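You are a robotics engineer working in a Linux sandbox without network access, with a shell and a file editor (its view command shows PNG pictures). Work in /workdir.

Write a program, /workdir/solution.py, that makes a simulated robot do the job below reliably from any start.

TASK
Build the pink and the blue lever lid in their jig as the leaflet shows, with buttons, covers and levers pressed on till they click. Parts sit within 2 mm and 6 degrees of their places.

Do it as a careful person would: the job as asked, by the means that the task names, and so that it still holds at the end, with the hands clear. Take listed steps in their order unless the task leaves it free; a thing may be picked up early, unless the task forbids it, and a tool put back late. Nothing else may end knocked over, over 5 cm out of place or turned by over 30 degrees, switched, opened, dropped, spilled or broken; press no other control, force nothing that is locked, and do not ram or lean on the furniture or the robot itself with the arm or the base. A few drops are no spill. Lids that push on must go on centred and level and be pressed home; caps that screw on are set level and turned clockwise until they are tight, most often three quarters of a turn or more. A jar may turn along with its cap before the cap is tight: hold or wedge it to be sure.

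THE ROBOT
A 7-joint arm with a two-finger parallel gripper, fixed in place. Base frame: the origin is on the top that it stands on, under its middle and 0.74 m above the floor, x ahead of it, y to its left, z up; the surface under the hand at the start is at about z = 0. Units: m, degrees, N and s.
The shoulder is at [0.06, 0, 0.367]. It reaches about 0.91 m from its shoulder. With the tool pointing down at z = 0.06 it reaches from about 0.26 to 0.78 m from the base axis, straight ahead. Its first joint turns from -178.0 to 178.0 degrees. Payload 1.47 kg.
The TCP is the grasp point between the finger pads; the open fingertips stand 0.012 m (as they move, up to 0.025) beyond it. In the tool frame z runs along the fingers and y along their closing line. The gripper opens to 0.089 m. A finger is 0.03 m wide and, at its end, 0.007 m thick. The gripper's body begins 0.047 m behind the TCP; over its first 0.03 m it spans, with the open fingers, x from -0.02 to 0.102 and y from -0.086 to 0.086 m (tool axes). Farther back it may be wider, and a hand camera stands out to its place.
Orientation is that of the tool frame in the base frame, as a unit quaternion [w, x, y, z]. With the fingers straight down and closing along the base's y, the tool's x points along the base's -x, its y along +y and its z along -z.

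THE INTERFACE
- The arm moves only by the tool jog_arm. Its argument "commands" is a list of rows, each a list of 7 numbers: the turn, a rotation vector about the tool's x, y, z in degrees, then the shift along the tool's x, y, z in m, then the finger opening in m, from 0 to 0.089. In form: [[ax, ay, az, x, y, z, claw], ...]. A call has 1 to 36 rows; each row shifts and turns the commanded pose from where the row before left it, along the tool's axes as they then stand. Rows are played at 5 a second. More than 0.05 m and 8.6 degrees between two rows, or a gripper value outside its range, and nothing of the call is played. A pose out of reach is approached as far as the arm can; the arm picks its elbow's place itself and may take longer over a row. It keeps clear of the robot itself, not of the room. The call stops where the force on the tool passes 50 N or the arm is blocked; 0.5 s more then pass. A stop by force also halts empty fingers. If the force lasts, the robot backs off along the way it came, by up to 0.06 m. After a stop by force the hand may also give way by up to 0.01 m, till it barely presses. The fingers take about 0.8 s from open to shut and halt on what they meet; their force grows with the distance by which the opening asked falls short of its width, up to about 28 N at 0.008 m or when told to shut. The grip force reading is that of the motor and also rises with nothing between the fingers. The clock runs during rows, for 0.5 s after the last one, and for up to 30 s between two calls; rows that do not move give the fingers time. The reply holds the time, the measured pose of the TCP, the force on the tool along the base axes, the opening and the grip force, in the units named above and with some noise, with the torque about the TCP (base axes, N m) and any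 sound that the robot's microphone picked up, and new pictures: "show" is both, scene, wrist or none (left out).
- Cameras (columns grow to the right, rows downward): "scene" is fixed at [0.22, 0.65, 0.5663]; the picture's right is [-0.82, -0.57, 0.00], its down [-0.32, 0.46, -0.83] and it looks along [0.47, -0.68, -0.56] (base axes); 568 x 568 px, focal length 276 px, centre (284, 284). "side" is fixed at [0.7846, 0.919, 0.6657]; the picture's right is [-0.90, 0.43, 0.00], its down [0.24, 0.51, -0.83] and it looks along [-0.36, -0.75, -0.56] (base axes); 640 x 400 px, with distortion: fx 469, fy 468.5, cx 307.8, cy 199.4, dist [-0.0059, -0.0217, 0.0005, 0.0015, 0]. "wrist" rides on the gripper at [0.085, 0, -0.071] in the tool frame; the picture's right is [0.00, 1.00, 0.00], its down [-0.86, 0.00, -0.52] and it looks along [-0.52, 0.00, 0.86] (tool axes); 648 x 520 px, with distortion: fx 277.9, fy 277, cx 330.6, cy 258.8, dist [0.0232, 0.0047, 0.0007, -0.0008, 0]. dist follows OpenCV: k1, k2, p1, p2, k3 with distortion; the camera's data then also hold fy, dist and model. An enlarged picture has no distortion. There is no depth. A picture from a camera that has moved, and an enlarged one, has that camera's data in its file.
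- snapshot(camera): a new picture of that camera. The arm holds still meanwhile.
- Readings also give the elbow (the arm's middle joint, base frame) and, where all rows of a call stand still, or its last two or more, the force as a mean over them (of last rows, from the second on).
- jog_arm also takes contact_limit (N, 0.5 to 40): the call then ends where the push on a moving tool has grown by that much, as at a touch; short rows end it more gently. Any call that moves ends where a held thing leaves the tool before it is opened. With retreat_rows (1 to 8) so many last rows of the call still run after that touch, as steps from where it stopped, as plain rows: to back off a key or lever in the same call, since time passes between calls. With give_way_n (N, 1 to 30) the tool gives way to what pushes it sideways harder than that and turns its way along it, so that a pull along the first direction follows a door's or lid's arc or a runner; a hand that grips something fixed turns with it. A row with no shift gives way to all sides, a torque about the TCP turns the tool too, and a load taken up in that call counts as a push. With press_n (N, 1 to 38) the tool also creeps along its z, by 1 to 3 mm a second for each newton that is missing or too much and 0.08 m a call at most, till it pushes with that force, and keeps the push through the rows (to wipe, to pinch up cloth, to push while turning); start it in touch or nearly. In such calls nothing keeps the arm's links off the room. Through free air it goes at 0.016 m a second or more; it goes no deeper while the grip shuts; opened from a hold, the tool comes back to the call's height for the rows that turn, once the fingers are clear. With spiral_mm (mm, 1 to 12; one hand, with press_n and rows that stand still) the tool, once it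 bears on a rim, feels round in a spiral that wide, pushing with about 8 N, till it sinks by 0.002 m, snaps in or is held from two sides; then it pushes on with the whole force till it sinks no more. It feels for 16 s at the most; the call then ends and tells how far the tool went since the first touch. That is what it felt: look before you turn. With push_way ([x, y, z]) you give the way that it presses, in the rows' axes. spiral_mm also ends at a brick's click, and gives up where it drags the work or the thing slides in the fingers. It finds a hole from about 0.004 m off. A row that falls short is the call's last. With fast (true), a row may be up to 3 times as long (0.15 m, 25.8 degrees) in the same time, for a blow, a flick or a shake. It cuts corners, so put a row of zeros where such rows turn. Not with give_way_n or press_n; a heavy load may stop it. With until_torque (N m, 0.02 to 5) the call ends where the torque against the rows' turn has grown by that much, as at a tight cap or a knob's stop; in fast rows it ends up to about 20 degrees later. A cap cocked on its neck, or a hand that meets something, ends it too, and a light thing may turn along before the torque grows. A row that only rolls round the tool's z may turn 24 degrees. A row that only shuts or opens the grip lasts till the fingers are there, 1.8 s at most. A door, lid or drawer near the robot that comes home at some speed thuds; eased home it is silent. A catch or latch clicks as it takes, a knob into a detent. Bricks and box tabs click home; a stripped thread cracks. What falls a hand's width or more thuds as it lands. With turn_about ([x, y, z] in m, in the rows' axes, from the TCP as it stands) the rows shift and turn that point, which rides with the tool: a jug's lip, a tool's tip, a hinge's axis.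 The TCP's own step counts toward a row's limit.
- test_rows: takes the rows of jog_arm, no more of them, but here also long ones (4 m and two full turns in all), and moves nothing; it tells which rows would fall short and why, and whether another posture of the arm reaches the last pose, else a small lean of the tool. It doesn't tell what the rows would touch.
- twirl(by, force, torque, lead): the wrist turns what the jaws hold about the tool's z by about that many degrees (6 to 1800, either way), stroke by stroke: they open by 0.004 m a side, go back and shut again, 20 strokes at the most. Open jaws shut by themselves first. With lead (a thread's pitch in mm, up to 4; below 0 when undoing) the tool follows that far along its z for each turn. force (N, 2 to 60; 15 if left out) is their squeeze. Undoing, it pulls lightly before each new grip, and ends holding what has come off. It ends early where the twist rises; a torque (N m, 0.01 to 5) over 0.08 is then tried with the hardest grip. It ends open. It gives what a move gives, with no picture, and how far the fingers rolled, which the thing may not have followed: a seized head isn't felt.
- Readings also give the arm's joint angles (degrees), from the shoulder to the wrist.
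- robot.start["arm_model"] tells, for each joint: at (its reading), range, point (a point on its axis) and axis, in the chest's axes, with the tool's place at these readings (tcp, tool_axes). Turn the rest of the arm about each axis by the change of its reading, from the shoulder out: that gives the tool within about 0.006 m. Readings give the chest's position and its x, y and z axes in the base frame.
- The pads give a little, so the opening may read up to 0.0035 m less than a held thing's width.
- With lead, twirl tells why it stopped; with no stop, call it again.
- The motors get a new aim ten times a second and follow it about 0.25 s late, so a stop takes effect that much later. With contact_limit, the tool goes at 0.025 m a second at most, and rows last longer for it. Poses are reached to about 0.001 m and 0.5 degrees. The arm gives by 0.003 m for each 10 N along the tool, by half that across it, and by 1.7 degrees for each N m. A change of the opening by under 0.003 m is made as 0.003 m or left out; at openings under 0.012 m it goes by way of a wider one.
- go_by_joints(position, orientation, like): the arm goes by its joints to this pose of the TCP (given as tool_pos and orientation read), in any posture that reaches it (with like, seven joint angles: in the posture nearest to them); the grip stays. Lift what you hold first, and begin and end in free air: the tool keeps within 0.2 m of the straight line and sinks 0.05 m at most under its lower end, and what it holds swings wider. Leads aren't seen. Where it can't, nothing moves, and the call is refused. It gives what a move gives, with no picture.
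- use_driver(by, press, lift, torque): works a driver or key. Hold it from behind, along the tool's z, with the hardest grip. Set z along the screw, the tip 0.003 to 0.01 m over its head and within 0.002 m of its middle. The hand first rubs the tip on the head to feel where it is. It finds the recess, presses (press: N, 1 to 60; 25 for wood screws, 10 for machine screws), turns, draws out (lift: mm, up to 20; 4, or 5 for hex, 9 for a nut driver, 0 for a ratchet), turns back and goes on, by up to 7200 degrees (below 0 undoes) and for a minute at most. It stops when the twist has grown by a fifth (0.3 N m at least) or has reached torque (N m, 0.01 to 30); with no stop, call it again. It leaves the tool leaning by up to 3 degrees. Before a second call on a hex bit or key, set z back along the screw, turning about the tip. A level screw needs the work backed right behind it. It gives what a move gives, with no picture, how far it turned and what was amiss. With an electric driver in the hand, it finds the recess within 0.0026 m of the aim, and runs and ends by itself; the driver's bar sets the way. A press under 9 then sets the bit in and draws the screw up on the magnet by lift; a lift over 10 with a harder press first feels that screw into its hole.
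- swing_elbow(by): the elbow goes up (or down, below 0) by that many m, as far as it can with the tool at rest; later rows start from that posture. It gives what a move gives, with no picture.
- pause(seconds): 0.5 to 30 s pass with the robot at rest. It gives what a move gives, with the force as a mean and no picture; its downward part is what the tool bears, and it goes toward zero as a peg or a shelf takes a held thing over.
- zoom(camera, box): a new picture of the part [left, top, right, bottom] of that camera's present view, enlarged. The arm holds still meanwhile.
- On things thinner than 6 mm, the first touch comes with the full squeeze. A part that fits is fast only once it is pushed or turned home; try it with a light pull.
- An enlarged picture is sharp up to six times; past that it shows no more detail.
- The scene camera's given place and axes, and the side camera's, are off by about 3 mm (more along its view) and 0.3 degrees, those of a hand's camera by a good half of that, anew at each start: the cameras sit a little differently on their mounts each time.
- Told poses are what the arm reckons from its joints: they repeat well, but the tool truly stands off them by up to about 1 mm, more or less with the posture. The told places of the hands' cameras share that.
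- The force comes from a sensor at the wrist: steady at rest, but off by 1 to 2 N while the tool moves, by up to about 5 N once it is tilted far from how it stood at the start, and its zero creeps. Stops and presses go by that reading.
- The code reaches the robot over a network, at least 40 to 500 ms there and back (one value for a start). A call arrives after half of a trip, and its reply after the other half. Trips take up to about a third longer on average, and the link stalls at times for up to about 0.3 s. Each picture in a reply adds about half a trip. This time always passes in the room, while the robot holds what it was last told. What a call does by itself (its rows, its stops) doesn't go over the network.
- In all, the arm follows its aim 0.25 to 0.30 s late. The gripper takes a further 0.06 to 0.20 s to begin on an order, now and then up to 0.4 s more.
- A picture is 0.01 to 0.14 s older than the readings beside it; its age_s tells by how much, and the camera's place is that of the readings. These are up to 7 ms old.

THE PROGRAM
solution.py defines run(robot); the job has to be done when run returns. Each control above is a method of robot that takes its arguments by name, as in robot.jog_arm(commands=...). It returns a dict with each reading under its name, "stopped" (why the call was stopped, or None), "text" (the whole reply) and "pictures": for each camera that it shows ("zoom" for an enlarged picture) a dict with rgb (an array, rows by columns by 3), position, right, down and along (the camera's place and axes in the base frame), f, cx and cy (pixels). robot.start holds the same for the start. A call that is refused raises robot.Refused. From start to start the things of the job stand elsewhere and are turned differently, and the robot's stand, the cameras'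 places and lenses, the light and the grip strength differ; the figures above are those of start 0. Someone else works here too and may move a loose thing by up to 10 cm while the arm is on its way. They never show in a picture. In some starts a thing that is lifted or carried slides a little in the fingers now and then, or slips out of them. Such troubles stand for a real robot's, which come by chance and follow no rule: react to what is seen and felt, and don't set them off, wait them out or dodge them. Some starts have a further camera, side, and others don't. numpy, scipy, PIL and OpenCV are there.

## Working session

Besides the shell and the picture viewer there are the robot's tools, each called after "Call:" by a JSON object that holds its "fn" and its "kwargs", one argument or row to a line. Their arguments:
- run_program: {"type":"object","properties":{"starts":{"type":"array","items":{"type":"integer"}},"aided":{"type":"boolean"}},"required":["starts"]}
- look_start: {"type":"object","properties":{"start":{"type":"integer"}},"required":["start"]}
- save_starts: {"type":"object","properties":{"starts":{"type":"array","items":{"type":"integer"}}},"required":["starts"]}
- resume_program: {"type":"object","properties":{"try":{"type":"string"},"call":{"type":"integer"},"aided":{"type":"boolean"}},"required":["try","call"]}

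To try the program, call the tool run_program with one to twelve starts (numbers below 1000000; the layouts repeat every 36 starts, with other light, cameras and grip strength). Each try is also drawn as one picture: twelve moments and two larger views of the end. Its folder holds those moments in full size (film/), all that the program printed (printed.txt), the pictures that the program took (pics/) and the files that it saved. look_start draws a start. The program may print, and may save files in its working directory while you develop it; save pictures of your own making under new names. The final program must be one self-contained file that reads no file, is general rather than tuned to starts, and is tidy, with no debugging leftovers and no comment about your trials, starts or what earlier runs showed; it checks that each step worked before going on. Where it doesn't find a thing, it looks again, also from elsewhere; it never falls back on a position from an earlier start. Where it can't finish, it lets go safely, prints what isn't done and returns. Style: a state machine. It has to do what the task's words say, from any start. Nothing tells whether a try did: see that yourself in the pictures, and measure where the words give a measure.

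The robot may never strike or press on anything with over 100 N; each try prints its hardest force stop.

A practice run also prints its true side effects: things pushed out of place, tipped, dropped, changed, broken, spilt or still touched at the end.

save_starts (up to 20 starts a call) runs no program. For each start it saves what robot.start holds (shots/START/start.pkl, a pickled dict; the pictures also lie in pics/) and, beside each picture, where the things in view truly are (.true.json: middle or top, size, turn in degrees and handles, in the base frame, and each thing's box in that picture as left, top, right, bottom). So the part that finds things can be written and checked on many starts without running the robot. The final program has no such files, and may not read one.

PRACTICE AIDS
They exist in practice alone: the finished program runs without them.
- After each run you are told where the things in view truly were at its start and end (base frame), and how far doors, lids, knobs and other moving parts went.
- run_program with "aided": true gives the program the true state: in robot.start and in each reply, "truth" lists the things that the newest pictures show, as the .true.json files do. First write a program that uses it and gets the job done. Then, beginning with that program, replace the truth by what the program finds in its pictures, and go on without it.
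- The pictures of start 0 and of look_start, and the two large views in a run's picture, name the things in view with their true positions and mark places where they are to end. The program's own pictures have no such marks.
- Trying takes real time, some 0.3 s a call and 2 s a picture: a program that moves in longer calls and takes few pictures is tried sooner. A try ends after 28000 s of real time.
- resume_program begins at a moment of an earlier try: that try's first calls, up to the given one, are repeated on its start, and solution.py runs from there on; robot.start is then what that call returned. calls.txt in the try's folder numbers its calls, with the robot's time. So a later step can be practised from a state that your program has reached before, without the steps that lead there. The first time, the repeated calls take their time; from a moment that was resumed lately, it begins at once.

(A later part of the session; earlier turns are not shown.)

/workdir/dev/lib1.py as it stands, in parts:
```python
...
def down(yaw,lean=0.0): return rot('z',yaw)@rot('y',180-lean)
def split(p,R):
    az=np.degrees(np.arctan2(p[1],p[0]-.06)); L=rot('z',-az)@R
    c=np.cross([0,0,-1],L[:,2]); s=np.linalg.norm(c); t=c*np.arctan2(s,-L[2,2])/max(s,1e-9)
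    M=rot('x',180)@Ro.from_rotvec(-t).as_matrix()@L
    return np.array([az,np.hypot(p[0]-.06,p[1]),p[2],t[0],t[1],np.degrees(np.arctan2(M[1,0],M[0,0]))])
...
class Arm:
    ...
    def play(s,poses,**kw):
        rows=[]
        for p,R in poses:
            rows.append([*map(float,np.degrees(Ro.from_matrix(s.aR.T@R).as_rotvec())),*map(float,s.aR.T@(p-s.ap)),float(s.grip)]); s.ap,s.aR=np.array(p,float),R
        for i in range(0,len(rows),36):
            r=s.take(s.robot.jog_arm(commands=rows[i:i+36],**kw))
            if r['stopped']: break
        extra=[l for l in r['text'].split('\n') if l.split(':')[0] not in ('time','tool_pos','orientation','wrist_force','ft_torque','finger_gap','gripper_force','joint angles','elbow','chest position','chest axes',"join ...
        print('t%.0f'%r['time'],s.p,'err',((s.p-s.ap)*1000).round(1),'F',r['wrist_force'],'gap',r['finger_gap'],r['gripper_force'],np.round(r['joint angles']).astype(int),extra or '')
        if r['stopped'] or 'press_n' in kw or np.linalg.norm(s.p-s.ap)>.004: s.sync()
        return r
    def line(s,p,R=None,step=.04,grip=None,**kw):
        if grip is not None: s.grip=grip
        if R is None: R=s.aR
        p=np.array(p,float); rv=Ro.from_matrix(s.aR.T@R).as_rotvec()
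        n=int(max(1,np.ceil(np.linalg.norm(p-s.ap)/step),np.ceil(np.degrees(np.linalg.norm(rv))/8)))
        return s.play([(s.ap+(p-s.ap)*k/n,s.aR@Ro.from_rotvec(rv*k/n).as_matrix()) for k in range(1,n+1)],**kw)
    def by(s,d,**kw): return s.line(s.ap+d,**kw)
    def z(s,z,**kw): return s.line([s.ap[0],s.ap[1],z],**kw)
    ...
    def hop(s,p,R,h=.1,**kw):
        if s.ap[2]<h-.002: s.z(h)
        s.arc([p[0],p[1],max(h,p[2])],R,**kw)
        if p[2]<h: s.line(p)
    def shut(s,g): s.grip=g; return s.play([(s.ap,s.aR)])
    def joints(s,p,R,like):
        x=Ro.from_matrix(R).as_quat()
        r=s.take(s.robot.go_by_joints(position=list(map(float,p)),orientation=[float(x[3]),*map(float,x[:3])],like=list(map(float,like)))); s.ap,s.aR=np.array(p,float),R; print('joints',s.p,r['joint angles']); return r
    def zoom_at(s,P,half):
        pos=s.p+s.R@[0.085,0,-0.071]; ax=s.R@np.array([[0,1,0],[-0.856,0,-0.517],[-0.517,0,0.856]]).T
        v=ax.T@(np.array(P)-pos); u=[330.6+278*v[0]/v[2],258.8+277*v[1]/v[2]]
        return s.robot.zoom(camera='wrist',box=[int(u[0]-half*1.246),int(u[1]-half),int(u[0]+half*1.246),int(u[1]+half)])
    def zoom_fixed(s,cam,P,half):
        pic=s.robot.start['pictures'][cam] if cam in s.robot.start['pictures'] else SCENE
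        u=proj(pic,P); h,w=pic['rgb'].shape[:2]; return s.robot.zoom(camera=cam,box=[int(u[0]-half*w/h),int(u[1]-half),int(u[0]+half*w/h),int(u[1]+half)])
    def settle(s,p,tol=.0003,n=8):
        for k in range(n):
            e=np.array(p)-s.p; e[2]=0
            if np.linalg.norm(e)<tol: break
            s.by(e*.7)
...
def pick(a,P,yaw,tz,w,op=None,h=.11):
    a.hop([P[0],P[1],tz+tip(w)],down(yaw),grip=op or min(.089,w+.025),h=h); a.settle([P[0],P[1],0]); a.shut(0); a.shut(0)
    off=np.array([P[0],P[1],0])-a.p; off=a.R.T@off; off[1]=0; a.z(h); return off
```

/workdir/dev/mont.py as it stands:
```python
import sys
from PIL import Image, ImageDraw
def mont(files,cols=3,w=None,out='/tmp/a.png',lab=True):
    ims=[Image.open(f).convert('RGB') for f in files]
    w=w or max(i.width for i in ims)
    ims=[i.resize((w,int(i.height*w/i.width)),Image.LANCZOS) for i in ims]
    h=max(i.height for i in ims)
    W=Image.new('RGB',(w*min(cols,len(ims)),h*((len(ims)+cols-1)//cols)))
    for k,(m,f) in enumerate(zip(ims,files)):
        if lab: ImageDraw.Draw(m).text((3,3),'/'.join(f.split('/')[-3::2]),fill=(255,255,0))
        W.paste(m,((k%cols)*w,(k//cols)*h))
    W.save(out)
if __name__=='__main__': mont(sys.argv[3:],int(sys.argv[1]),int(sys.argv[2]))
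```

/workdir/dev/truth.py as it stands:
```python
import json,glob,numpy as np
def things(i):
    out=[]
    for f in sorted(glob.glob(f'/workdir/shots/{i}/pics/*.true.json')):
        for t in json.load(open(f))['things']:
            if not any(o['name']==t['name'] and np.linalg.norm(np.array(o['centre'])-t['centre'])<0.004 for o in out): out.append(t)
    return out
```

View /tmp/a.png

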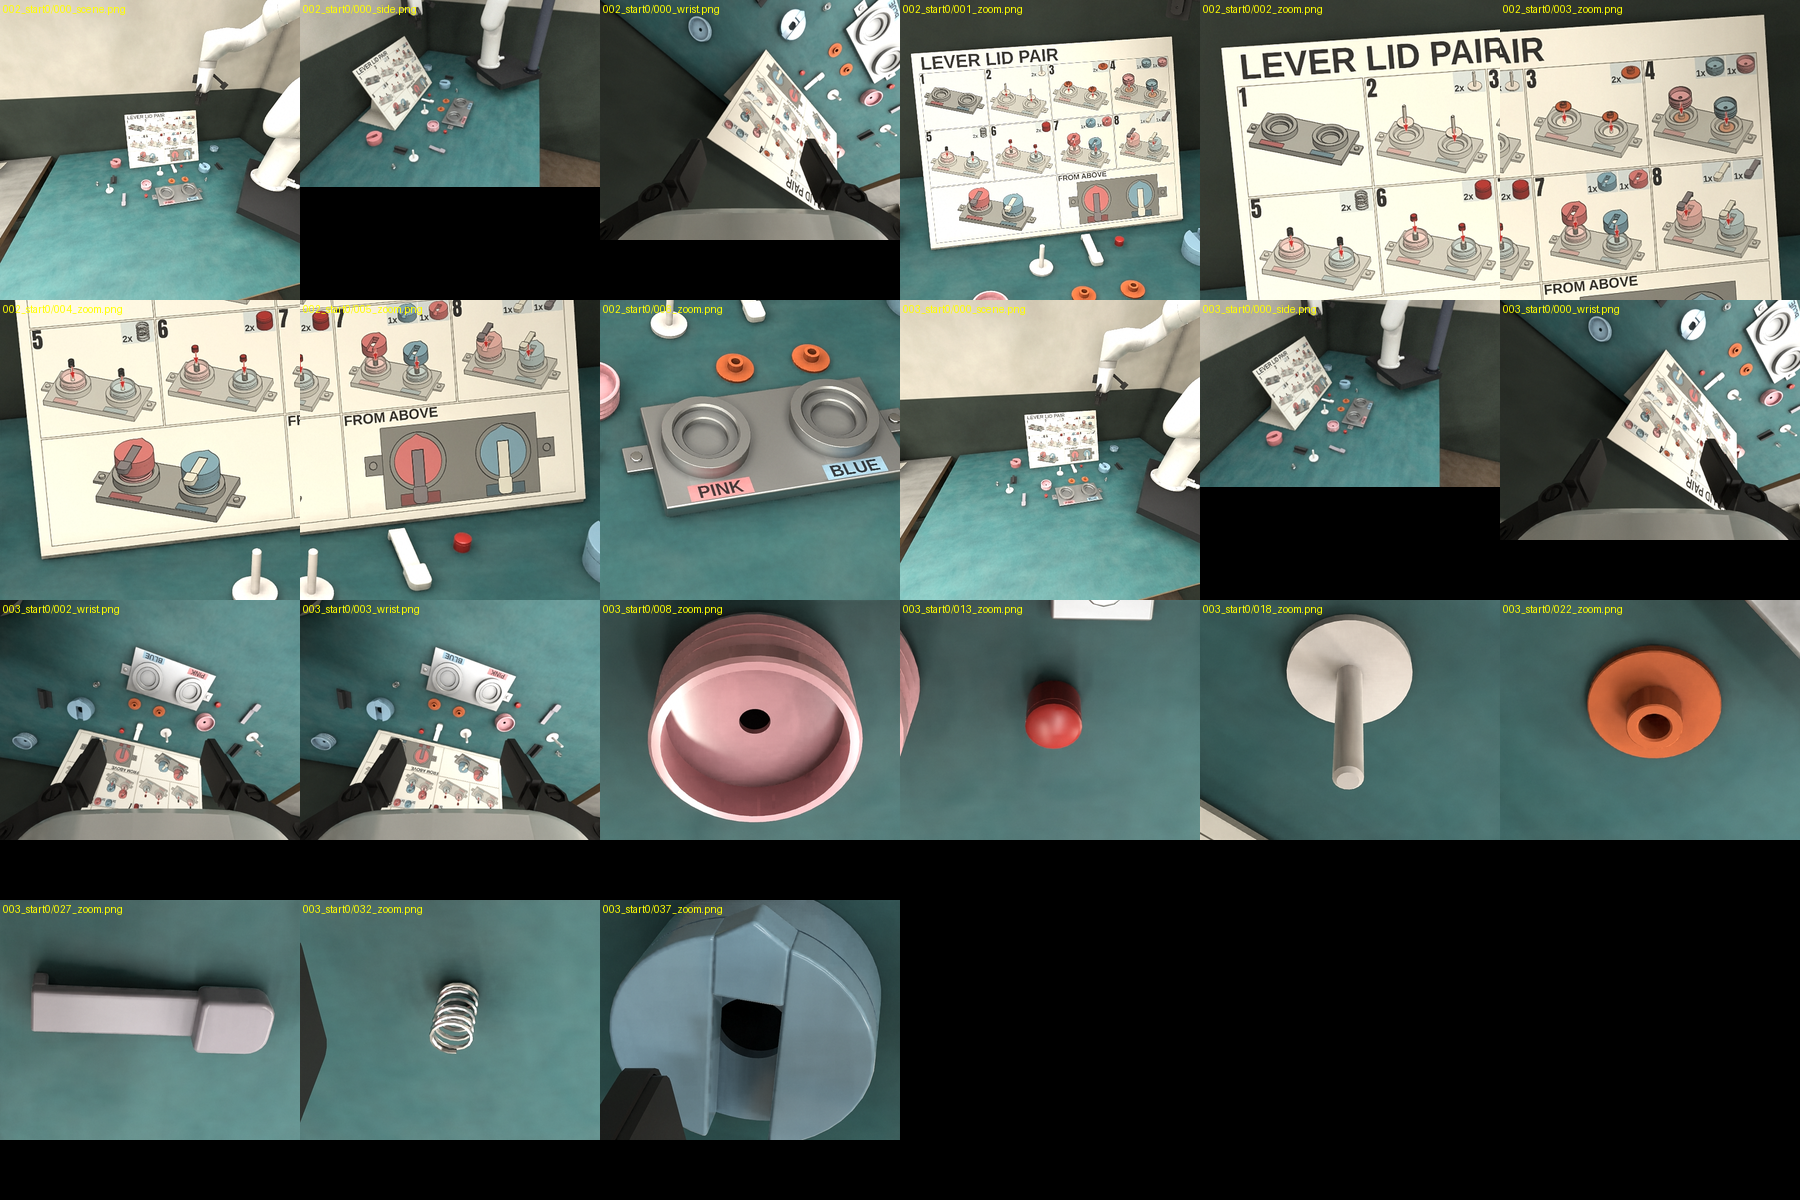

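```bash
cd /workdir && python3 -c "
import sys; sys.path.insert(0,'dev')
from truth import *
for t in things(0): print({k:v for k,v in t.items() if k not in ('box',)})
" | cut -c1-200
cat > /tmp/m.py <<'E'
def run(robot):
    a=Arm(robot); N=np.array([.3333,.17,0])
    def reset():
        a.by([0,0,.001]); q=np.array(a.r['joint angles']); a.joints(a.p,a.aR,[q[0]+q[2],q[1],0,q[3],0,q[5],q[6]])
    def put(off,yaw,z0,z1,lim=4,N=N):
        R=down(yaw); p=N-R@off
        a.hop([p[0],p[1],z0],R,h=.12); a.settle(p,n=2)
        print('DOWN'); a.z(z1,step=.003,contact_limit=lim)
    def press(n,rows=6,**kw):
        print('PRESS',n); r=a.play([(a.ap,a.aR)]*rows,press_n=n,**kw); return r
    def leave(g):
        a.shut(g); a.z(.12); reset()
    def thumb(yaw,z0,N=N):
        a.hop([N[0],N[1],z0],down(yaw),h=.12,grip=0); print('DOWN');a.z(z0-.02,step=.003,contact_limit=3)
        for n in (5,10,15,20,25,30,38):
            if 'heard' in press(n): break
        press(5)
        a.z(.12); reset()
    print('BUTTON'); off=pick(a,[.484,.3063],220,.002,.014); put(off,220,.089,.07)
    press(5); leave(.019); thumb(220,.096)
    print('COVER'); a.z(.12); off=pick(a,[.323,-.031],142,.010,.06,h=.12); put(off,-44.92,.10,.06)
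    press(5); leave(.08); thumb(225,.1); a.zoom_at(N+[0,0,.05],80)
    print('LEVER'); 
    d=np.array([np.cos(np.radians(-44)),np.sin(np.radians(-44)),0])
    off=pick(a,np.array([.466,.062,0])-d*.030,-44,.0015,.018,h=.12); reset()
    d=np.array([np.cos(np.radians(-44.92)),np.sin(np.radians(-44.92)),0])
    a.hop(N-d*.0474+[0,0,.105],down(-44.92),h=.12); a.zoom_at(a.p+a.R@[-.02,0,.03],90); a.zoom_fixed('scene',N+[0,0,.06],24)
E
cat dev/lib1.py /tmp/m.py > solution.py
```

```text
{'name': 'lid valve', 'centre': [0.65, 0.378, 0.023], 'size': [0.035, 0.035, 0.046], 'yaw': -139.0, 'tilt': 0, 'foot_top_z': [0.0, 0.046]}
{'name': 'valve seal', 'centre': [0.38, 0.101, 0.006], 'size': [0.034, 0.034, 0.011], 'yaw': 64.0, 'tilt': 0, 'foot_top_z': [0.0, 0.011]}
{'name': 'lid stopper', 'centre': [0.519, 0.257, 0.012], 'size': [0.051, 0.051, 0.024], 'yaw': 29.0, 'tilt': 0, 'foot_top_z': [0.0, 0.024]}
{'name': 'valve spring', 'centre': [0.729, 0.387, 0.008], 'size': [0.013, 0.012, 0.016], 'yaw': 50.0, 'tilt': 0, 'foot_top_z': [0.0, 0.017]}
{'name': 'lid valve', 'centre': [0.511, 0.139, 0.023], 'size': [0.035, 0.035, 0.046], 'yaw': -179.0, 'tilt': 0, 'foot_top_z': [0.0, 0.046]}
{'name': 'valve seal', 'centre': [0.432, 0.152, 0.006], 'size': [0.034, 0.034, 0.011], 'yaw': -2.0, 'tilt': 0, 'foot_top_z': [0.0, 0.011]}
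{'name': 'lid stopper', 'centre': [0.333, -0.265, 0.012], 'size': [0.051, 0.051, 0.024], 'yaw': -71.0, 'tilt': 0, 'foot_top_z': [0.0, 0.024]}
{'name': 'valve spring', 'centre': [0.289, 0.047, 0.008], 'size': [0.013, 0.012, 0.016], 'yaw': -4.0, 'tilt': 0, 'foot_top_z': [0.0, 0.017]}
{'name': 'valve button', 'centre': [0.484, 0.306, 0.006], 'size': [0.014, 0.014, 0.011], 'yaw': 60.0, 'tilt': 0, 'foot_top_z': [0.0, 0.011]}
{'name': 'lid cover', 'centre': [0.762, 0.223, 0.014], 'size': [0.064, 0.06, 0.027], 'yaw': -172.0, 'tilt': 0, 'foot_top_z': [0.0, 0.027]}
{'name': 'lid lever', 'centre': [0.555, 0.38, 0.005], 'size': [0.066, 0.018, 0.014], 'yaw': -49.0, 'tilt': 5, 'foot_top_z': [-0.005, 0.015]}
{'name': 'valve button', 'centre': [0.439, 0.02, 0.006], 'size': [0.014, 0.014, 0.011], 'yaw': -149.0, 'tilt': 0, 'foot_top_z': [0.0, 0.011]}
{'name': 'lid cover', 'centre': [0.323, -0.031, 0.014], 'size': [0.064, 0.06, 0.027], 'yaw': 142.0, 'tilt': 0, 'foot_top_z': [0.0, 0.027]}
{'name': 'lid lever', 'centre': [0.466, 0.062, 0.005], 'size': [0.066, 0.018, 0.014], 'yaw': -44.0, 'tilt': 5, 'foot_top_z': [-0.005, 0.015]}
{'name': 'leaflet', 'centre': [0.593, -0.013, 0.133], 'size': [0.42, 0.193, 0.265], 'yaw': -135.0, 'tilt': 0, 'foot_top_z': [0.0, 0.265]}
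```

Call:
{"fn": "resume_program", "kwargs": {
  "try": "007_start0",
  "call": 87
}}

```text
start 0: the program ran to its end; ended at 212 s after 80 calls; force stops 0; side effects: lev lever blue is still touched; picture: runs/011_start0/film.png
truly, at the start (base frame, m): lid valve middle [0.65, 0.378, 0.023], turned -139.0 degrees; valve seal middle [0.38, 0.101, 0.006], turned 64.0 degrees; lid stopper middle [0.519, 0.257, 0.012], turned 29.0 degrees; valve spring middle [0.729, 0.387, 0.008], turned 50.0 degrees; lid valve middle [0.511, 0.139, 0.023], turned -179.0 degrees; valve seal middle [0.432, 0.152, 0.006], turned -2.0 degrees; lid stopper middle [0.333, -0.265, 0.012], turned -71.0 degrees; valve spring middle [0.289, 0.047, 0.008], turned -4.0 degrees; valve button middle [0.484, 0.306, 0.006], turned 60.0 degrees; lid cover middle [0.762, 0.223, 0.014], turned -172.0 degrees; lid lever middle [0.555, 0.38, 0.005], turned -49.0 degrees; valve button middle [0.439, 0.02, 0.006], turned -149.0 degrees; lid cover middle [0.323, -0.031, 0.014], turned 142.0 degrees; lid lever middle [0.466, 0.062, 0.005], turned -44.0 degrees; leaflet middle [0.593, -0.013, 0.133], turned -135.0 degrees
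truly, at the end (base frame, m): lid valve middle [0.65, 0.378, 0.023], turned -139.0 degrees; valve seal middle [0.38, 0.101, 0.006], turned 64.0 degrees; lid stopper middle [0.519, 0.257, 0.012], turned 29.0 degrees; valve spring middle [0.729, 0.387, 0.008], turned 50.0 degrees; lid stopper middle [0.333, 0.17, 0.032], turned -33.0 degrees; valve button middle [0.333, 0.17, 0.056], turned 62.0 degrees; lid cover middle [0.762, 0.223, 0.014], turned -172.0 degrees; lid lever middle [0.555, 0.38, 0.005], turned -49.0 degrees; valve button middle [0.439, 0.02, 0.006], turned -149.0 degrees; lid cover middle [0.334, 0.169, 0.052], turned -47.0 degrees; lid lever middle [0.322, 0.182, 0.083], turned -45.0 degrees; leaflet middle [0.596, -0.021, 0.133], turned -133.0 degrees
  0.0898] err [0. 0. 0.] F [-2.0, -1.1, 6.4] gap 0.0 21.7 [ 49   8 -15 159   9  14 -20] ['mean force: [-1.85, -0.95, 5.81]']
t190 [0.3334 0.1699 0.1184] err [-0.7 -0.1 -1.6] F [-0.4, 0.4, -0.3] gap 0.0 21.7 [ 50   0 -18 159   1  20 -14] 
t191 [0.3338 0.1702 0.1195] err [-0.3  0.2 -1.5] F [-0.5, 0.4, -0.3] gap 0.0 21.6 [ 50   0 -18 159   1  21 -14] 
joints [0.3337 0.1703 0.1195] [50.3, 0.3, -18.4, 159.1, 0.6, 20.8, -13.7]
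LEVER
t196 [0.4446 0.0831 0.1201] err [0.2 0.3 0.1] F [-0.1, 0.6, -0.5] gap 0.0432 0.1 [  27   11  -14  145    6   25 -129] 
t197 [0.4446 0.0834 0.0269] err [0.2 0.6 0.4] F [-0.5, 0.6, -0.4] gap 0.0432 0.1 [  22   29   -6  142   18   10 -137] 
t198 [0.4446 0.0834 0.0267] err [0.3 1.  0.2] F [-0.3, 0.4, -0.4] gap 0.0432 0.2 [  22   29   -6  142   18   10 -137] 
t199 [0.4443 0.082  0.0264] err [ 0.1 -0.1 -0.1] F [-0.3, 0.6, -0.4] gap 0.0432 0.0 [  21   29   -6  142   18   10 -137] 
t200 [0.4445 0.0836 0.0267] err [0.2 1.  0.2] F [-0.3, 0.5, -0.4] gap 0.0432 0.0 [  22   29   -6  142   18   10 -137] 
t200 [0.4442 0.0818 0.0262] err [ 0.  -0.3 -0.3] F [-0.4, 0.4, -0.5] gap 0.0432 0.0 [  21   29   -6  142   18   10 -137] 
t201 [0.4448 0.0835 0.0265] err [0.5 0.7 0. ] F [-0.4, 0.4, -0.5] gap 0.0432 0.1 [  22   29   -6  142   18   10 -137] 
t202 [0.4448 0.0834 0.0264] err [ 0.7  1.  -0.1] F [-0.4, 0.4, -0.5] gap 0.0432 0.0 [  22   29   -6  142   18   10 -137] 
t203 [0.4443 0.0819 0.0265] err [ 0.5 -0.1  0. ] F [-0.5, 0.4, -0.6] gap 0.0432 0.1 [  21   29   -6  142   18   10 -137] 
t204 [0.4437 0.0829 0.0265] err [-0.2  0.3  0. ] F [-0.5, 0.5, -0.6] gap 0.0432 0.0 [  22   29   -6  142   18   10 -137] 
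t205 [0.4436 0.0829 0.0266] err [-0.3  0.3  0.1] F [-0.4, 0.4, -0.5] gap 0.0179 28.2 [  22   29   -6  142   18   10 -137] ['mean force: [-0.44, 0.5, -0.53]']
t206 [0.4437 0.0829 0.0266] err [-0.2  0.3  0.1] F [-0.5, 0.5, -0.5] gap 0.0179 28.7 [  22   29   -6  142   18   10 -137] ['mean force: [-0.44, 0.49, -0.52]']
t207 [0.4442 0.0827 0.1207] err [0.3 0.1 0.7] F [-0.2, 0.5, -0.3] gap 0.0179 27.6 [  28   11  -15  145    7   25 -129] 
t208 [0.444  0.0826 0.1216] err [ 0.1 -0.   0.6] F [-0.5, 0.4, -0.6] gap 0.0179 27.4 [  28   10  -15  145    7   25 -128] 
joints [0.4436 0.083  0.122 ] [20.3, 10.0, -7.7, 145.1, 3.3, 25.0, -126.1]
t211 [0.2997 0.2037 0.1204] err [-0.   0.2  0.4] F [-0.4, 0.4, -0.6] gap 0.0179 27.9 [ 36  -1   4 161   0  20 -95] 
t212 [0.3002 0.2041 0.1056] err [0.5 0.6 0.6] F [-0.6, 0.6, -0.4] gap 0.0179 27.4 [ 36   2   4 160  -1  17 -94]
```

```bash
cd /workdir && grep -n -A12 "^COVER" runs/011_start0/printed.txt | cut -c1-200 | head -5; grep -n "heard\|PRESS\|DOWN\|contact\|touch" runs/011_start0/printed.txt | cut -c1-220; tail -3 runs/011_start0/calls.txt | cut -c1-200
cat > /tmp/m.py <<'E'
def run(robot):
    a=Arm(robot); N=np.array([.3333,.17,0]); a.grip=0
    def press(n,rows=6,**kw):
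        print('PRESS',n); r=a.play([(a.ap,a.aR)]*rows,press_n=n,**kw); return r
    d=np.array([np.cos(np.radians(-44.92)),np.sin(np.radians(-44.92)),0])
    a.line(N-d*.0474+[0,0,.1],down(-44.92))
    a.z(.08,step=.003,contact_limit=2); a.zoom_at(a.p+a.R@[-.02,0,.03],90); a.zoom_fixed('scene',N+[0,0,.06],24)
    a.shut(.035); a.z(.12); a.line(N+[0,0,.12]); a.zoom_at(N+[0,0,.06],90); a.zoom_fixed('scene',N+[0,0,.06],24)
    P=N+d*.010
    a.hop([P[0],P[1],.1],down(225),h=.12,grip=0); print('DOWN');a.z(.08,step=.003,contact_limit=3)
    for n in (5,10,15,20,25,30,38):
        if 'heard' in press(n): break
    press(5)
    a.z(.12); a.zoom_at(N+[0,0,.05],80); a.zoom_fixed('scene',N+[0,0,.05],24)
E
cat dev/lib1.py /tmp/m.py > solution.py; python3 dev/mont.py 3 500 runs/011_start0/pics/*zoom.png
```

```text
39:COVER
40-t145 [0.3338 0.1705 0.12  ] err [ 0.1 -0.1  0. ] F [-0.3, 0.5, -0.2] gap 0.0 22.2 [ 26   0   6 159   0  20  -9] 
41-t148 [ 0.3231 -0.031   0.1205] err [ 0.1 -0.   0.5] F [-0.2, 0.7, 0.0] gap 0.0848 0.1 [  5 -10 -13 170  -6  19  35] 
42-t149 [ 0.3234 -0.0305  0.031 ] err [0.4 0.5 0.2] F [-0.4, 0.4, -0.1] gap 0.0848 0.1 [ -6  20   6 166  23  -5  15] 
43-t150 [ 0.3226 -0.0308  0.0311] err [-0.1  0.6  0.3] F [-0.3, 0.5, -0.3] gap 0.0848 0.1 [ -7  20   6 166  22  -6  14] 
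12:DOWN
14:PRESS 5
22:DOWN
24:PRESS 5
26:PRESS 10
28:PRESS 15
30:PRESS 20
32:PRESS 25
33:t140 [0.3345 0.171  0.0843] err [-0.1 -0.1 -1.1] F [-6.3, -3.0, 25.6] gap 0.0 21.8 [ 26   9   5 159  -3  12  -6] ['mean force: [-5.77, -2.71, 24.48]', 'heard: snap']
34:PRESS 5
56:DOWN
58:PRESS 5
66:DOWN
68:PRESS 5
70:PRESS 10
72:PRESS 15
73:t187 [0.3341 0.17   0.0898] err [-0.4 -0.4 -0.9] F [-4.2, -2.4, 13.1] gap 0.0 22.0 [ 49   8 -15 159   9  14 -20] ['mean force: [-4.03, -2.34, 14.14]', 'heard: snap']
74:PRESS 5
165 212.0 s jog_arm
166 212.1 s zoom
167 212.3 s zoom
```

View /tmp/a.png

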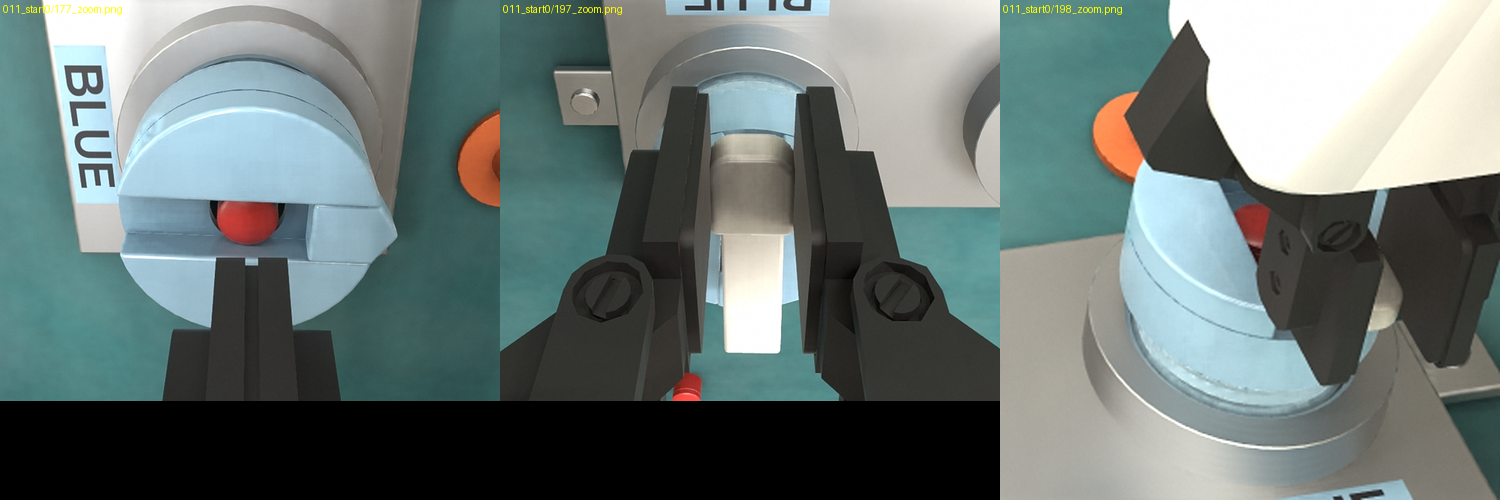

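Call:
{"fn": "resume_program", "kwargs": {
  "try": "011_start0",
  "call": 165
}}

```text
start 0: the program ran to its end; ended at 240 s after 23 calls; force stops 0; side effects: none; picture: runs/012_start0/film.png
truly, at the start (base frame, m): lid valve middle [0.65, 0.378, 0.023], turned -139.0 degrees; valve seal middle [0.38, 0.101, 0.006], turned 64.0 degrees; lid stopper middle [0.519, 0.257, 0.012], turned 29.0 degrees; valve spring middle [0.729, 0.387, 0.008], turned 50.0 degrees; lid valve middle [0.511, 0.139, 0.023], turned -179.0 degrees; valve seal middle [0.432, 0.152, 0.006], turned -2.0 degrees; lid stopper middle [0.333, -0.265, 0.012], turned -71.0 degrees; valve spring middle [0.289, 0.047, 0.008], turned -4.0 degrees; valve button middle [0.484, 0.306, 0.006], turned 60.0 degrees; lid cover middle [0.762, 0.223, 0.014], turned -172.0 degrees; lid lever middle [0.555, 0.38, 0.005], turned -49.0 degrees; valve button middle [0.439, 0.02, 0.006], turned -149.0 degrees; lid cover middle [0.323, -0.031, 0.014], turned 142.0 degrees; lid lever middle [0.466, 0.062, 0.005], turned -44.0 degrees; leaflet middle [0.593, -0.013, 0.133], turned -135.0 degrees
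truly, at the end (base frame, m): lid valve middle [0.65, 0.378, 0.023], turned -139.0 degrees; valve seal middle [0.38, 0.101, 0.006], turned 64.0 degrees; lid stopper middle [0.519, 0.257, 0.012], turned 29.0 degrees; valve spring middle [0.729, 0.387, 0.008], turned 50.0 degrees; lid stopper middle [0.333, 0.17, 0.032], turned -32.0 degrees; valve button middle [0.333, 0.17, 0.056], turned 59.0 degrees; lid cover middle [0.762, 0.223, 0.014], turned -172.0 degrees; lid lever middle [0.555, 0.38, 0.005], turned -49.0 degrees; valve button middle [0.439, 0.02, 0.006], turned -149.0 degrees; lid cover middle [0.334, 0.169, 0.052], turned -43.0 degrees; lid lever middle [0.313, 0.234, 0.012], turned 4.0 degrees; leaflet middle [0.596, -0.021, 0.133], turned -133.0 degrees
err [ 0.2 -0.1 12. ] F [-0.5, 0.6, -0.1] gap 0.0179 28.0 [ 31   6   8 160  -2  14 -94] ["stopped in row 5: the force on the tool changed by as much as was asked; the commanded pose now lies on the row's line, as far along as the tool got"]
t216 [0.3    0.2034 0.0919] err [ 0.1  0.  -0.1] F [-0.5, 0.6, -0.4] gap 0.0347 0.1 [ 31   6   8 160  -2  14 -94] ['mean force: [-0.48, 0.58, -0.36]']
t217 [0.2995 0.203  0.1205] err [-0.4 -0.4  0.5] F [-0.3, 0.5, -0.3] gap 0.0347 0.1 [ 31  -1  10 161   2  20 -96] 
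t218 [0.3331 0.1697 0.1199] err [-0.2 -0.3 -0.1] F [-0.8, 0.8, -0.6] gap 0.0347 0.1 [  27    0    5  159    1   21 -105] 
t222 [0.3406 0.1629 0.1201] err [ 0.2 -0.   0.1] F [-0.6, 0.9, -0.5] gap 0.0 22.6 [ 25   0   5 159   0  21 -16] 
t223 [0.3398 0.1622 0.1002] err [-0.6 -0.7  0.2] F [-0.5, 0.8, -0.4] gap 0.0 22.6 [ 25   5   5 159  -1  16 -15] 
DOWN
t224 [0.3398 0.1627 0.0993] err [-0.6 -0.2 19.3] F [-0.7, 0.5, 0.1] gap 0.0 22.8 [ 25   5   5 159  -1  16 -15] ["stopped in row 2: the force on the tool changed by as much as was asked; the commanded pose now lies on the row's line, as far along as the tool got"]
PRESS 5
t226 [0.341  0.1624 0.099 ] err [ 1.2 -0.3 -0.3] F [-1.2, -1.3, 5.1] gap 0.0 22.4 [ 25   5   4 159  -1  16 -14] ['mean force: [-1.34, -1.27, 5.16]']
PRESS 10
t228 [0.3413 0.1624 0.0989] err [ 0.3  0.  -0.1] F [-1.3, -2.4, 10.0] gap 0.0 21.8 [ 25   5   4 159  -2  16 -14] ['mean force: [-1.32, -2.21, 9.17]']
PRESS 15
t229 [0.3415 0.1625 0.0988] err [ 0.2  0.1 -0.1] F [-3.5, -3.2, 15.8] gap 0.0 21.8 [ 25   5   4 159  -2  16 -14] ['mean force: [-3.18, -3.13, 14.97]']
PRESS 20
t231 [0.3418 0.1627 0.099 ] err [0.3 0.2 0.2] F [-5.2, -4.4, 21.5] gap 0.0 22.1 [ 25   6   4 159  -2  16 -14] ['mean force: [-4.77, -4.05, 20.07]']
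PRESS 25
t233 [0.3421 0.1629 0.099 ] err [0.3 0.2 0. ] F [-6.6, -5.2, 27.1] gap 0.0 22.1 [ 25   6   4 158  -2  16 -14] ['mean force: [-6.03, -4.64, 24.94]']
PRESS 30
t235 [0.3421 0.1628 0.0989] err [ 0.  -0.1 -0.1] F [-7.0, -5.0, 29.2] gap 0.0 22.3 [ 25   6   4 159  -2  16 -14] ['mean force: [-7.08, -5.08, 29.45]']
PRESS 38
t237 [0.3429 0.1631 0.0989] err [0.8 0.3 0. ] F [-9.2, -6.3, 37.7] gap 0.0 22.5 [ 25   6   4 158  -2  16 -14] ['mean force: [-9.18, -6.32, 37.36]']
PRESS 5
t239 [0.341  0.1632 0.0992] err [-1.9  0.1  0.3] F [-1.2, -1.3, 7.2] gap 0.0 22.4 [ 25   5   5 159  -2  16 -14] ['mean force: [-1.49, -1.03, 8.32]']
t240 [0.3392 0.1621 0.117 ] err [-1.8 -1.1 -3. ] F [-0.6, 0.8, -0.9] gap 0.0 22.4 [ 25   1   5 159   0  20 -15]
```

```bash
cd /workdir && python3 dev/mont.py 3 560 runs/012_start0/pics/*zoom.png
```

```text
(no output)
```

View /tmp/a.png

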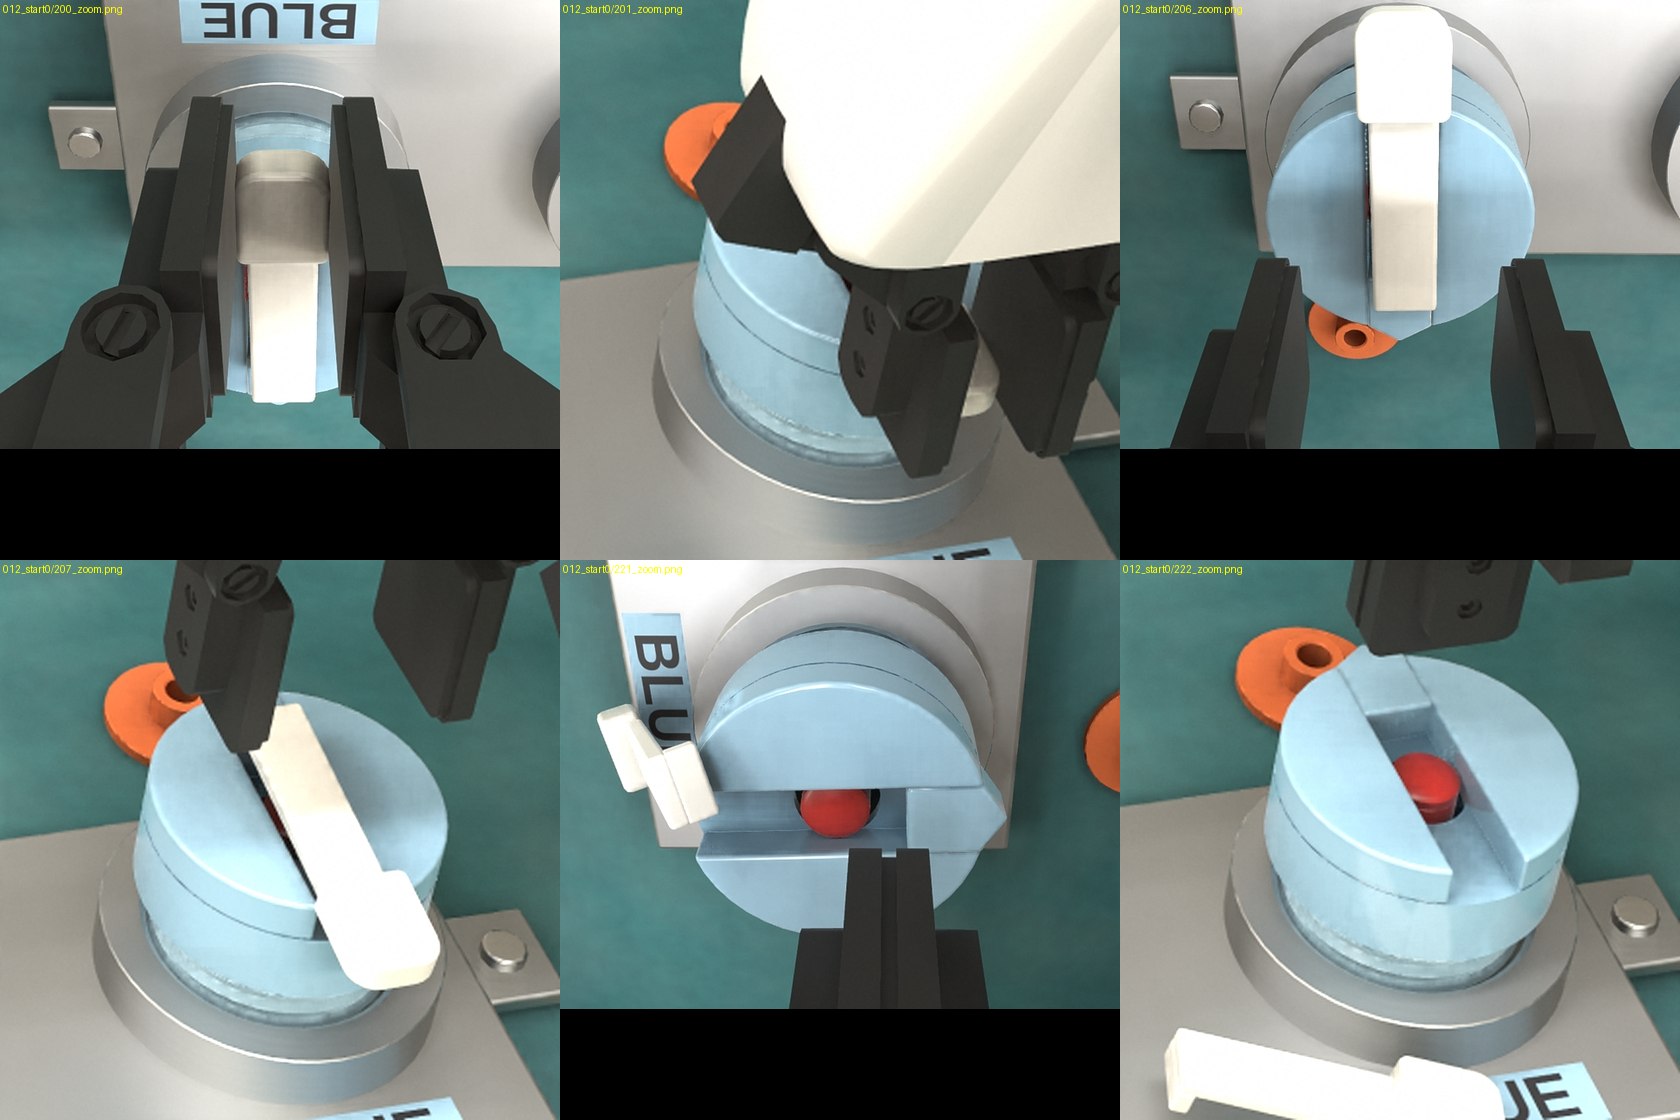

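```bash
cd /workdir && cat > /tmp/l.py <<'E'
import sys; sys.path.insert(0,'dev')
from truth import *
import cv2
im=np.full((900,1300,3),255,np.uint8)
col={'lid valve':(0,0,0),'valve seal':(0,128,255),'lid stopper':(255,0,255),'valve spring':(128,128,128),'valve button':(0,0,255),'lid cover':(255,0,0),'lid lever':(0,160,0)}
px=lambda u:(int(650+u[0]*1000),int(200+u[1]*1000))
for i in range(18):
    T=things(i); L=[t for t in T if t['name']=='leaflet'][0]; a=np.radians(L['yaw']); 
    ux=np.array([np.cos(a),np.sin(a)]); v=np.array([np.sin(a),-np.cos(a)]); c=np.array(L['centre'][:2])
    f=lambda p:np.array([(np.array(p[:2])-c)@ux,(np.array(p[:2])-c)@v])
    far=[]
    for t in T:
        if t['name']=='leaflet': continue
        cv2.circle(im,px(f(t['centre'])),int(t['size'][0]*300),col[t['name']],1)
        r=np.hypot(t['centre'][0]-.06,t['centre'][1])
        if r>.69 or r<.23: far.append((t['name'].split()[1],round(r,2)))
    b=f([.06,0]); cv2.circle(im,px(b),8,(0,0,0),-1); cv2.putText(im,str(i),px(b+.01),0,.6,(0,0,0))
    print(i,len(T),L['yaw'],L['size'],b.round(2),[(n,float(r)) for n,r in far])
cv2.rectangle(im,px([-.21,-.0965]),px([.21,.0965]),(0,0,0))
cv2.imwrite('/tmp/a.png',im)
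E
python3 /tmp/l.py; cat runs/012_start0/pics/206_zoom.json; python3 -c "
import pickle; s=pickle.load(open('/workdir/shots/3/start.pkl','rb')); print({k:(v if k not in('pictures','text','arm_model','truth') else '...') for k,v in s.items()}); print({c:{k:(v if k!='rgb' else v.shape) for k,v in p.items()} for c,p in s['pictures'].items()})"
```

```text
0 15 -135.0 [0.42, 0.193, 0.265] [0.37 0.39] [('valve', 0.7), ('spring', 0.77), ('cover', 0.74)]
1 15 -90.0 [0.42, 0.193, 0.265] [0.4  0.52] [('spring', 0.81), ('cover', 0.21)]
2 15 -135.0 [0.42, 0.193, 0.265] [0.22 0.54] [('cover', 0.7)]
3 15 -136.0 [0.42, 0.193, 0.265] [0.35 0.53] [('valve', 0.7), ('spring', 0.22), ('button', 0.79), ('lever', 0.71)]
4 15 180.0 [0.42, 0.193, 0.265] [0.25 0.53] [('valve', 0.17), ('button', 0.76)]
5 13 -135.0 [0.42, 0.193, 0.265] [0.22 0.44] [('valve', 0.15), ('spring', 0.15)]
6 15 -135.0 [0.42, 0.193, 0.265] [0.31 0.46] [('seal', 0.19)]
{"position": [0.2742, 0.2293, 0.191], "right": [0.7014, 0.7128, -0.0002], "down": [0.6125, -0.6025, 0.5118], "along": [0.3647, -0.3591, -0.8591], "f": 801.6, "cx": 322.4, "cy": 233.4, "age_s": 0.044}{'stopped': None, 'text': '...', 'time': 0.0, 'tool_pos': [0.4624, 0.0177, 0.2757], 'orientation': [0.0, 0.001, 1.0, 0.001], 'wrist_force': [0.0, 0.0, 0.0], 'ft_torque': [0.0, 0.0, 0.0], 'finger_gap': 0.0889, 'gripper_force': 0.0, 'joint angles': [80.9, -32.8, -71.6, 133.6, -35.2, 62.8, -149.6], 'elbow': [0.0861, -0.1511, 0.6219], 'chest position': [0.0, -0.0001, 0.367], 'chest axes': [[1.0, -0.0002, 0.0], [0.0002, 1.0, 0.0], [0.0, 0.0, 1.0]], 'pictures': '...', 'arm_model': '...'}
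{'scene': {'position': array([0.05  , 0.65  , 0.5663]), 'right': array([-0.7597, -0.6503,  0.    ]), 'down': array([-0.3675,  0.4293, -0.825 ]), 'along': array([ 0.5365, -0.6268, -0.5651]), 'f': 294.5, 'cx': 284.0, 'cy': 284.0, 'age_s': 0.063, 'rgb': (568, 568, 3)}, 'wrist': {'position': array([0.3762, 0.0177, 0.3458]), 'right': array([1.2e-03, 1.0e+00, 2.0e-04]), 'down': array([ 0.8563, -0.0011,  0.5164]), 'along': array([ 5.164e-01, -4.000e-04, -8.563e-01]), 'f': 277.9, 'cx': 330.6, 'cy': 258.8, 'fy': 277.0, 'dist': array([ 0.0232,  0.0047,  0.0007, -0.0008,  0.    ]), 'model': 'radial', 'age_s': 0.047, 'rgb': (520, 648, 3)}, 'side': {'position': array([0.753 , 0.8587, 0.6652]), 'right': array([-0.9442,  0.3293,  0.    ]), 'down': array([ 0.1938,  0.5557, -0.8085]), 'along': array([-0.2663, -0.7634, -0.5885]), 'f': 509.2, 'cx': 307.8, 'cy': 199.4, 'fy': 508.7, 'dist': array([-0.0059, -0.0217,  0.0005,  0.0015,  0.    ]), 'model': 'radial', 'age_s': 0.097, 'rgb': (400, 640, 3)}}Traceback (most recent call last):
  File "/tmp/l.py", line 8, in <module>
    T=things(i); L=[t for t in T if t['name']=='leaflet'][0]; a=np.radians(L['yaw']);
                   ~~~~~~~~~~~~~~~~~~~~~~~~~~~~~~~~~~~~~~^^^
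IndexError: list index out of range
```

View /tmp/a.png

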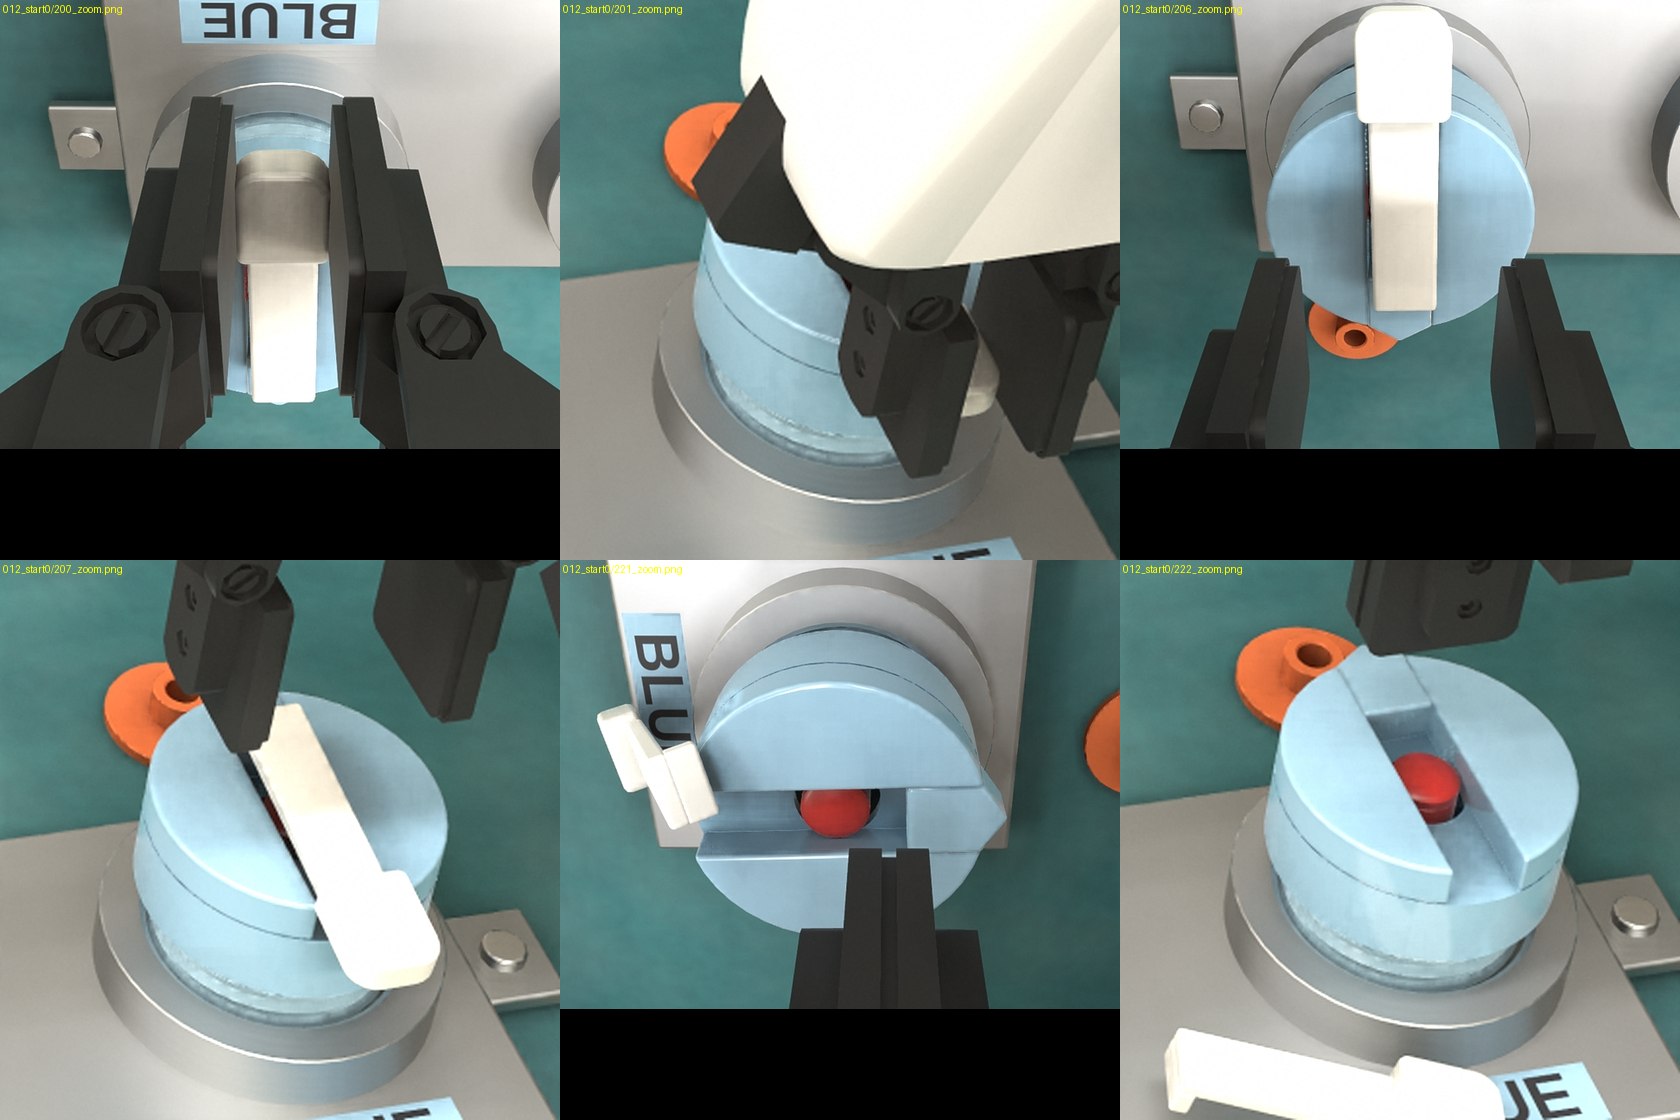

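```bash
cd /workdir && sed -i "s/T=things(i); L=\[t for t in T if t\['name'\]=='leaflet'\]\[0\];/T=things(i); L=([t for t in T if t['name']=='leaflet']+[None])[0]\n    if L is None: print(i,'none'); continue\n    pass;/" /tmp/l.py && python3 /tmp/l.py | tail -11; cp /tmp/a.png /tmp/b.png; python3 dev/mont.py 6 320 $(for i in $(seq 0 17); do echo shots/$i/pics/000_scene.png; done)
```

```text
7 none
8 15 -90.0 [0.42, 0.193, 0.265] [0.23 0.51] [('seal', 0.79), ('stopper', 0.69), ('valve', 0.22)]
9 15 -135.0 [0.42, 0.193, 0.265] [0.23 0.54] [('valve', 0.71), ('seal', 0.69), ('lever', 0.72)]
10 14 -134.0 [0.42, 0.193, 0.265] [0.36 0.34] [('spring', 0.1), ('cover', 0.74), ('lever', 0.72), ('cover', 0.21), ('lever', 0.18)]
11 14 -135.0 [0.42, 0.193, 0.265] [0.27 0.44] [('cover', 0.17)]
12 none
13 14 -133.0 [0.42, 0.193, 0.265] [0.39 0.34] [('seal', 0.8), ('spring', 0.7), ('valve', 0.21), ('seal', 0.12), ('lever', 0.73), ('cover', 0.2)]
14 15 -89.0 [0.42, 0.193, 0.265] [0.15 0.52] []
15 none
16 none
17 none
```

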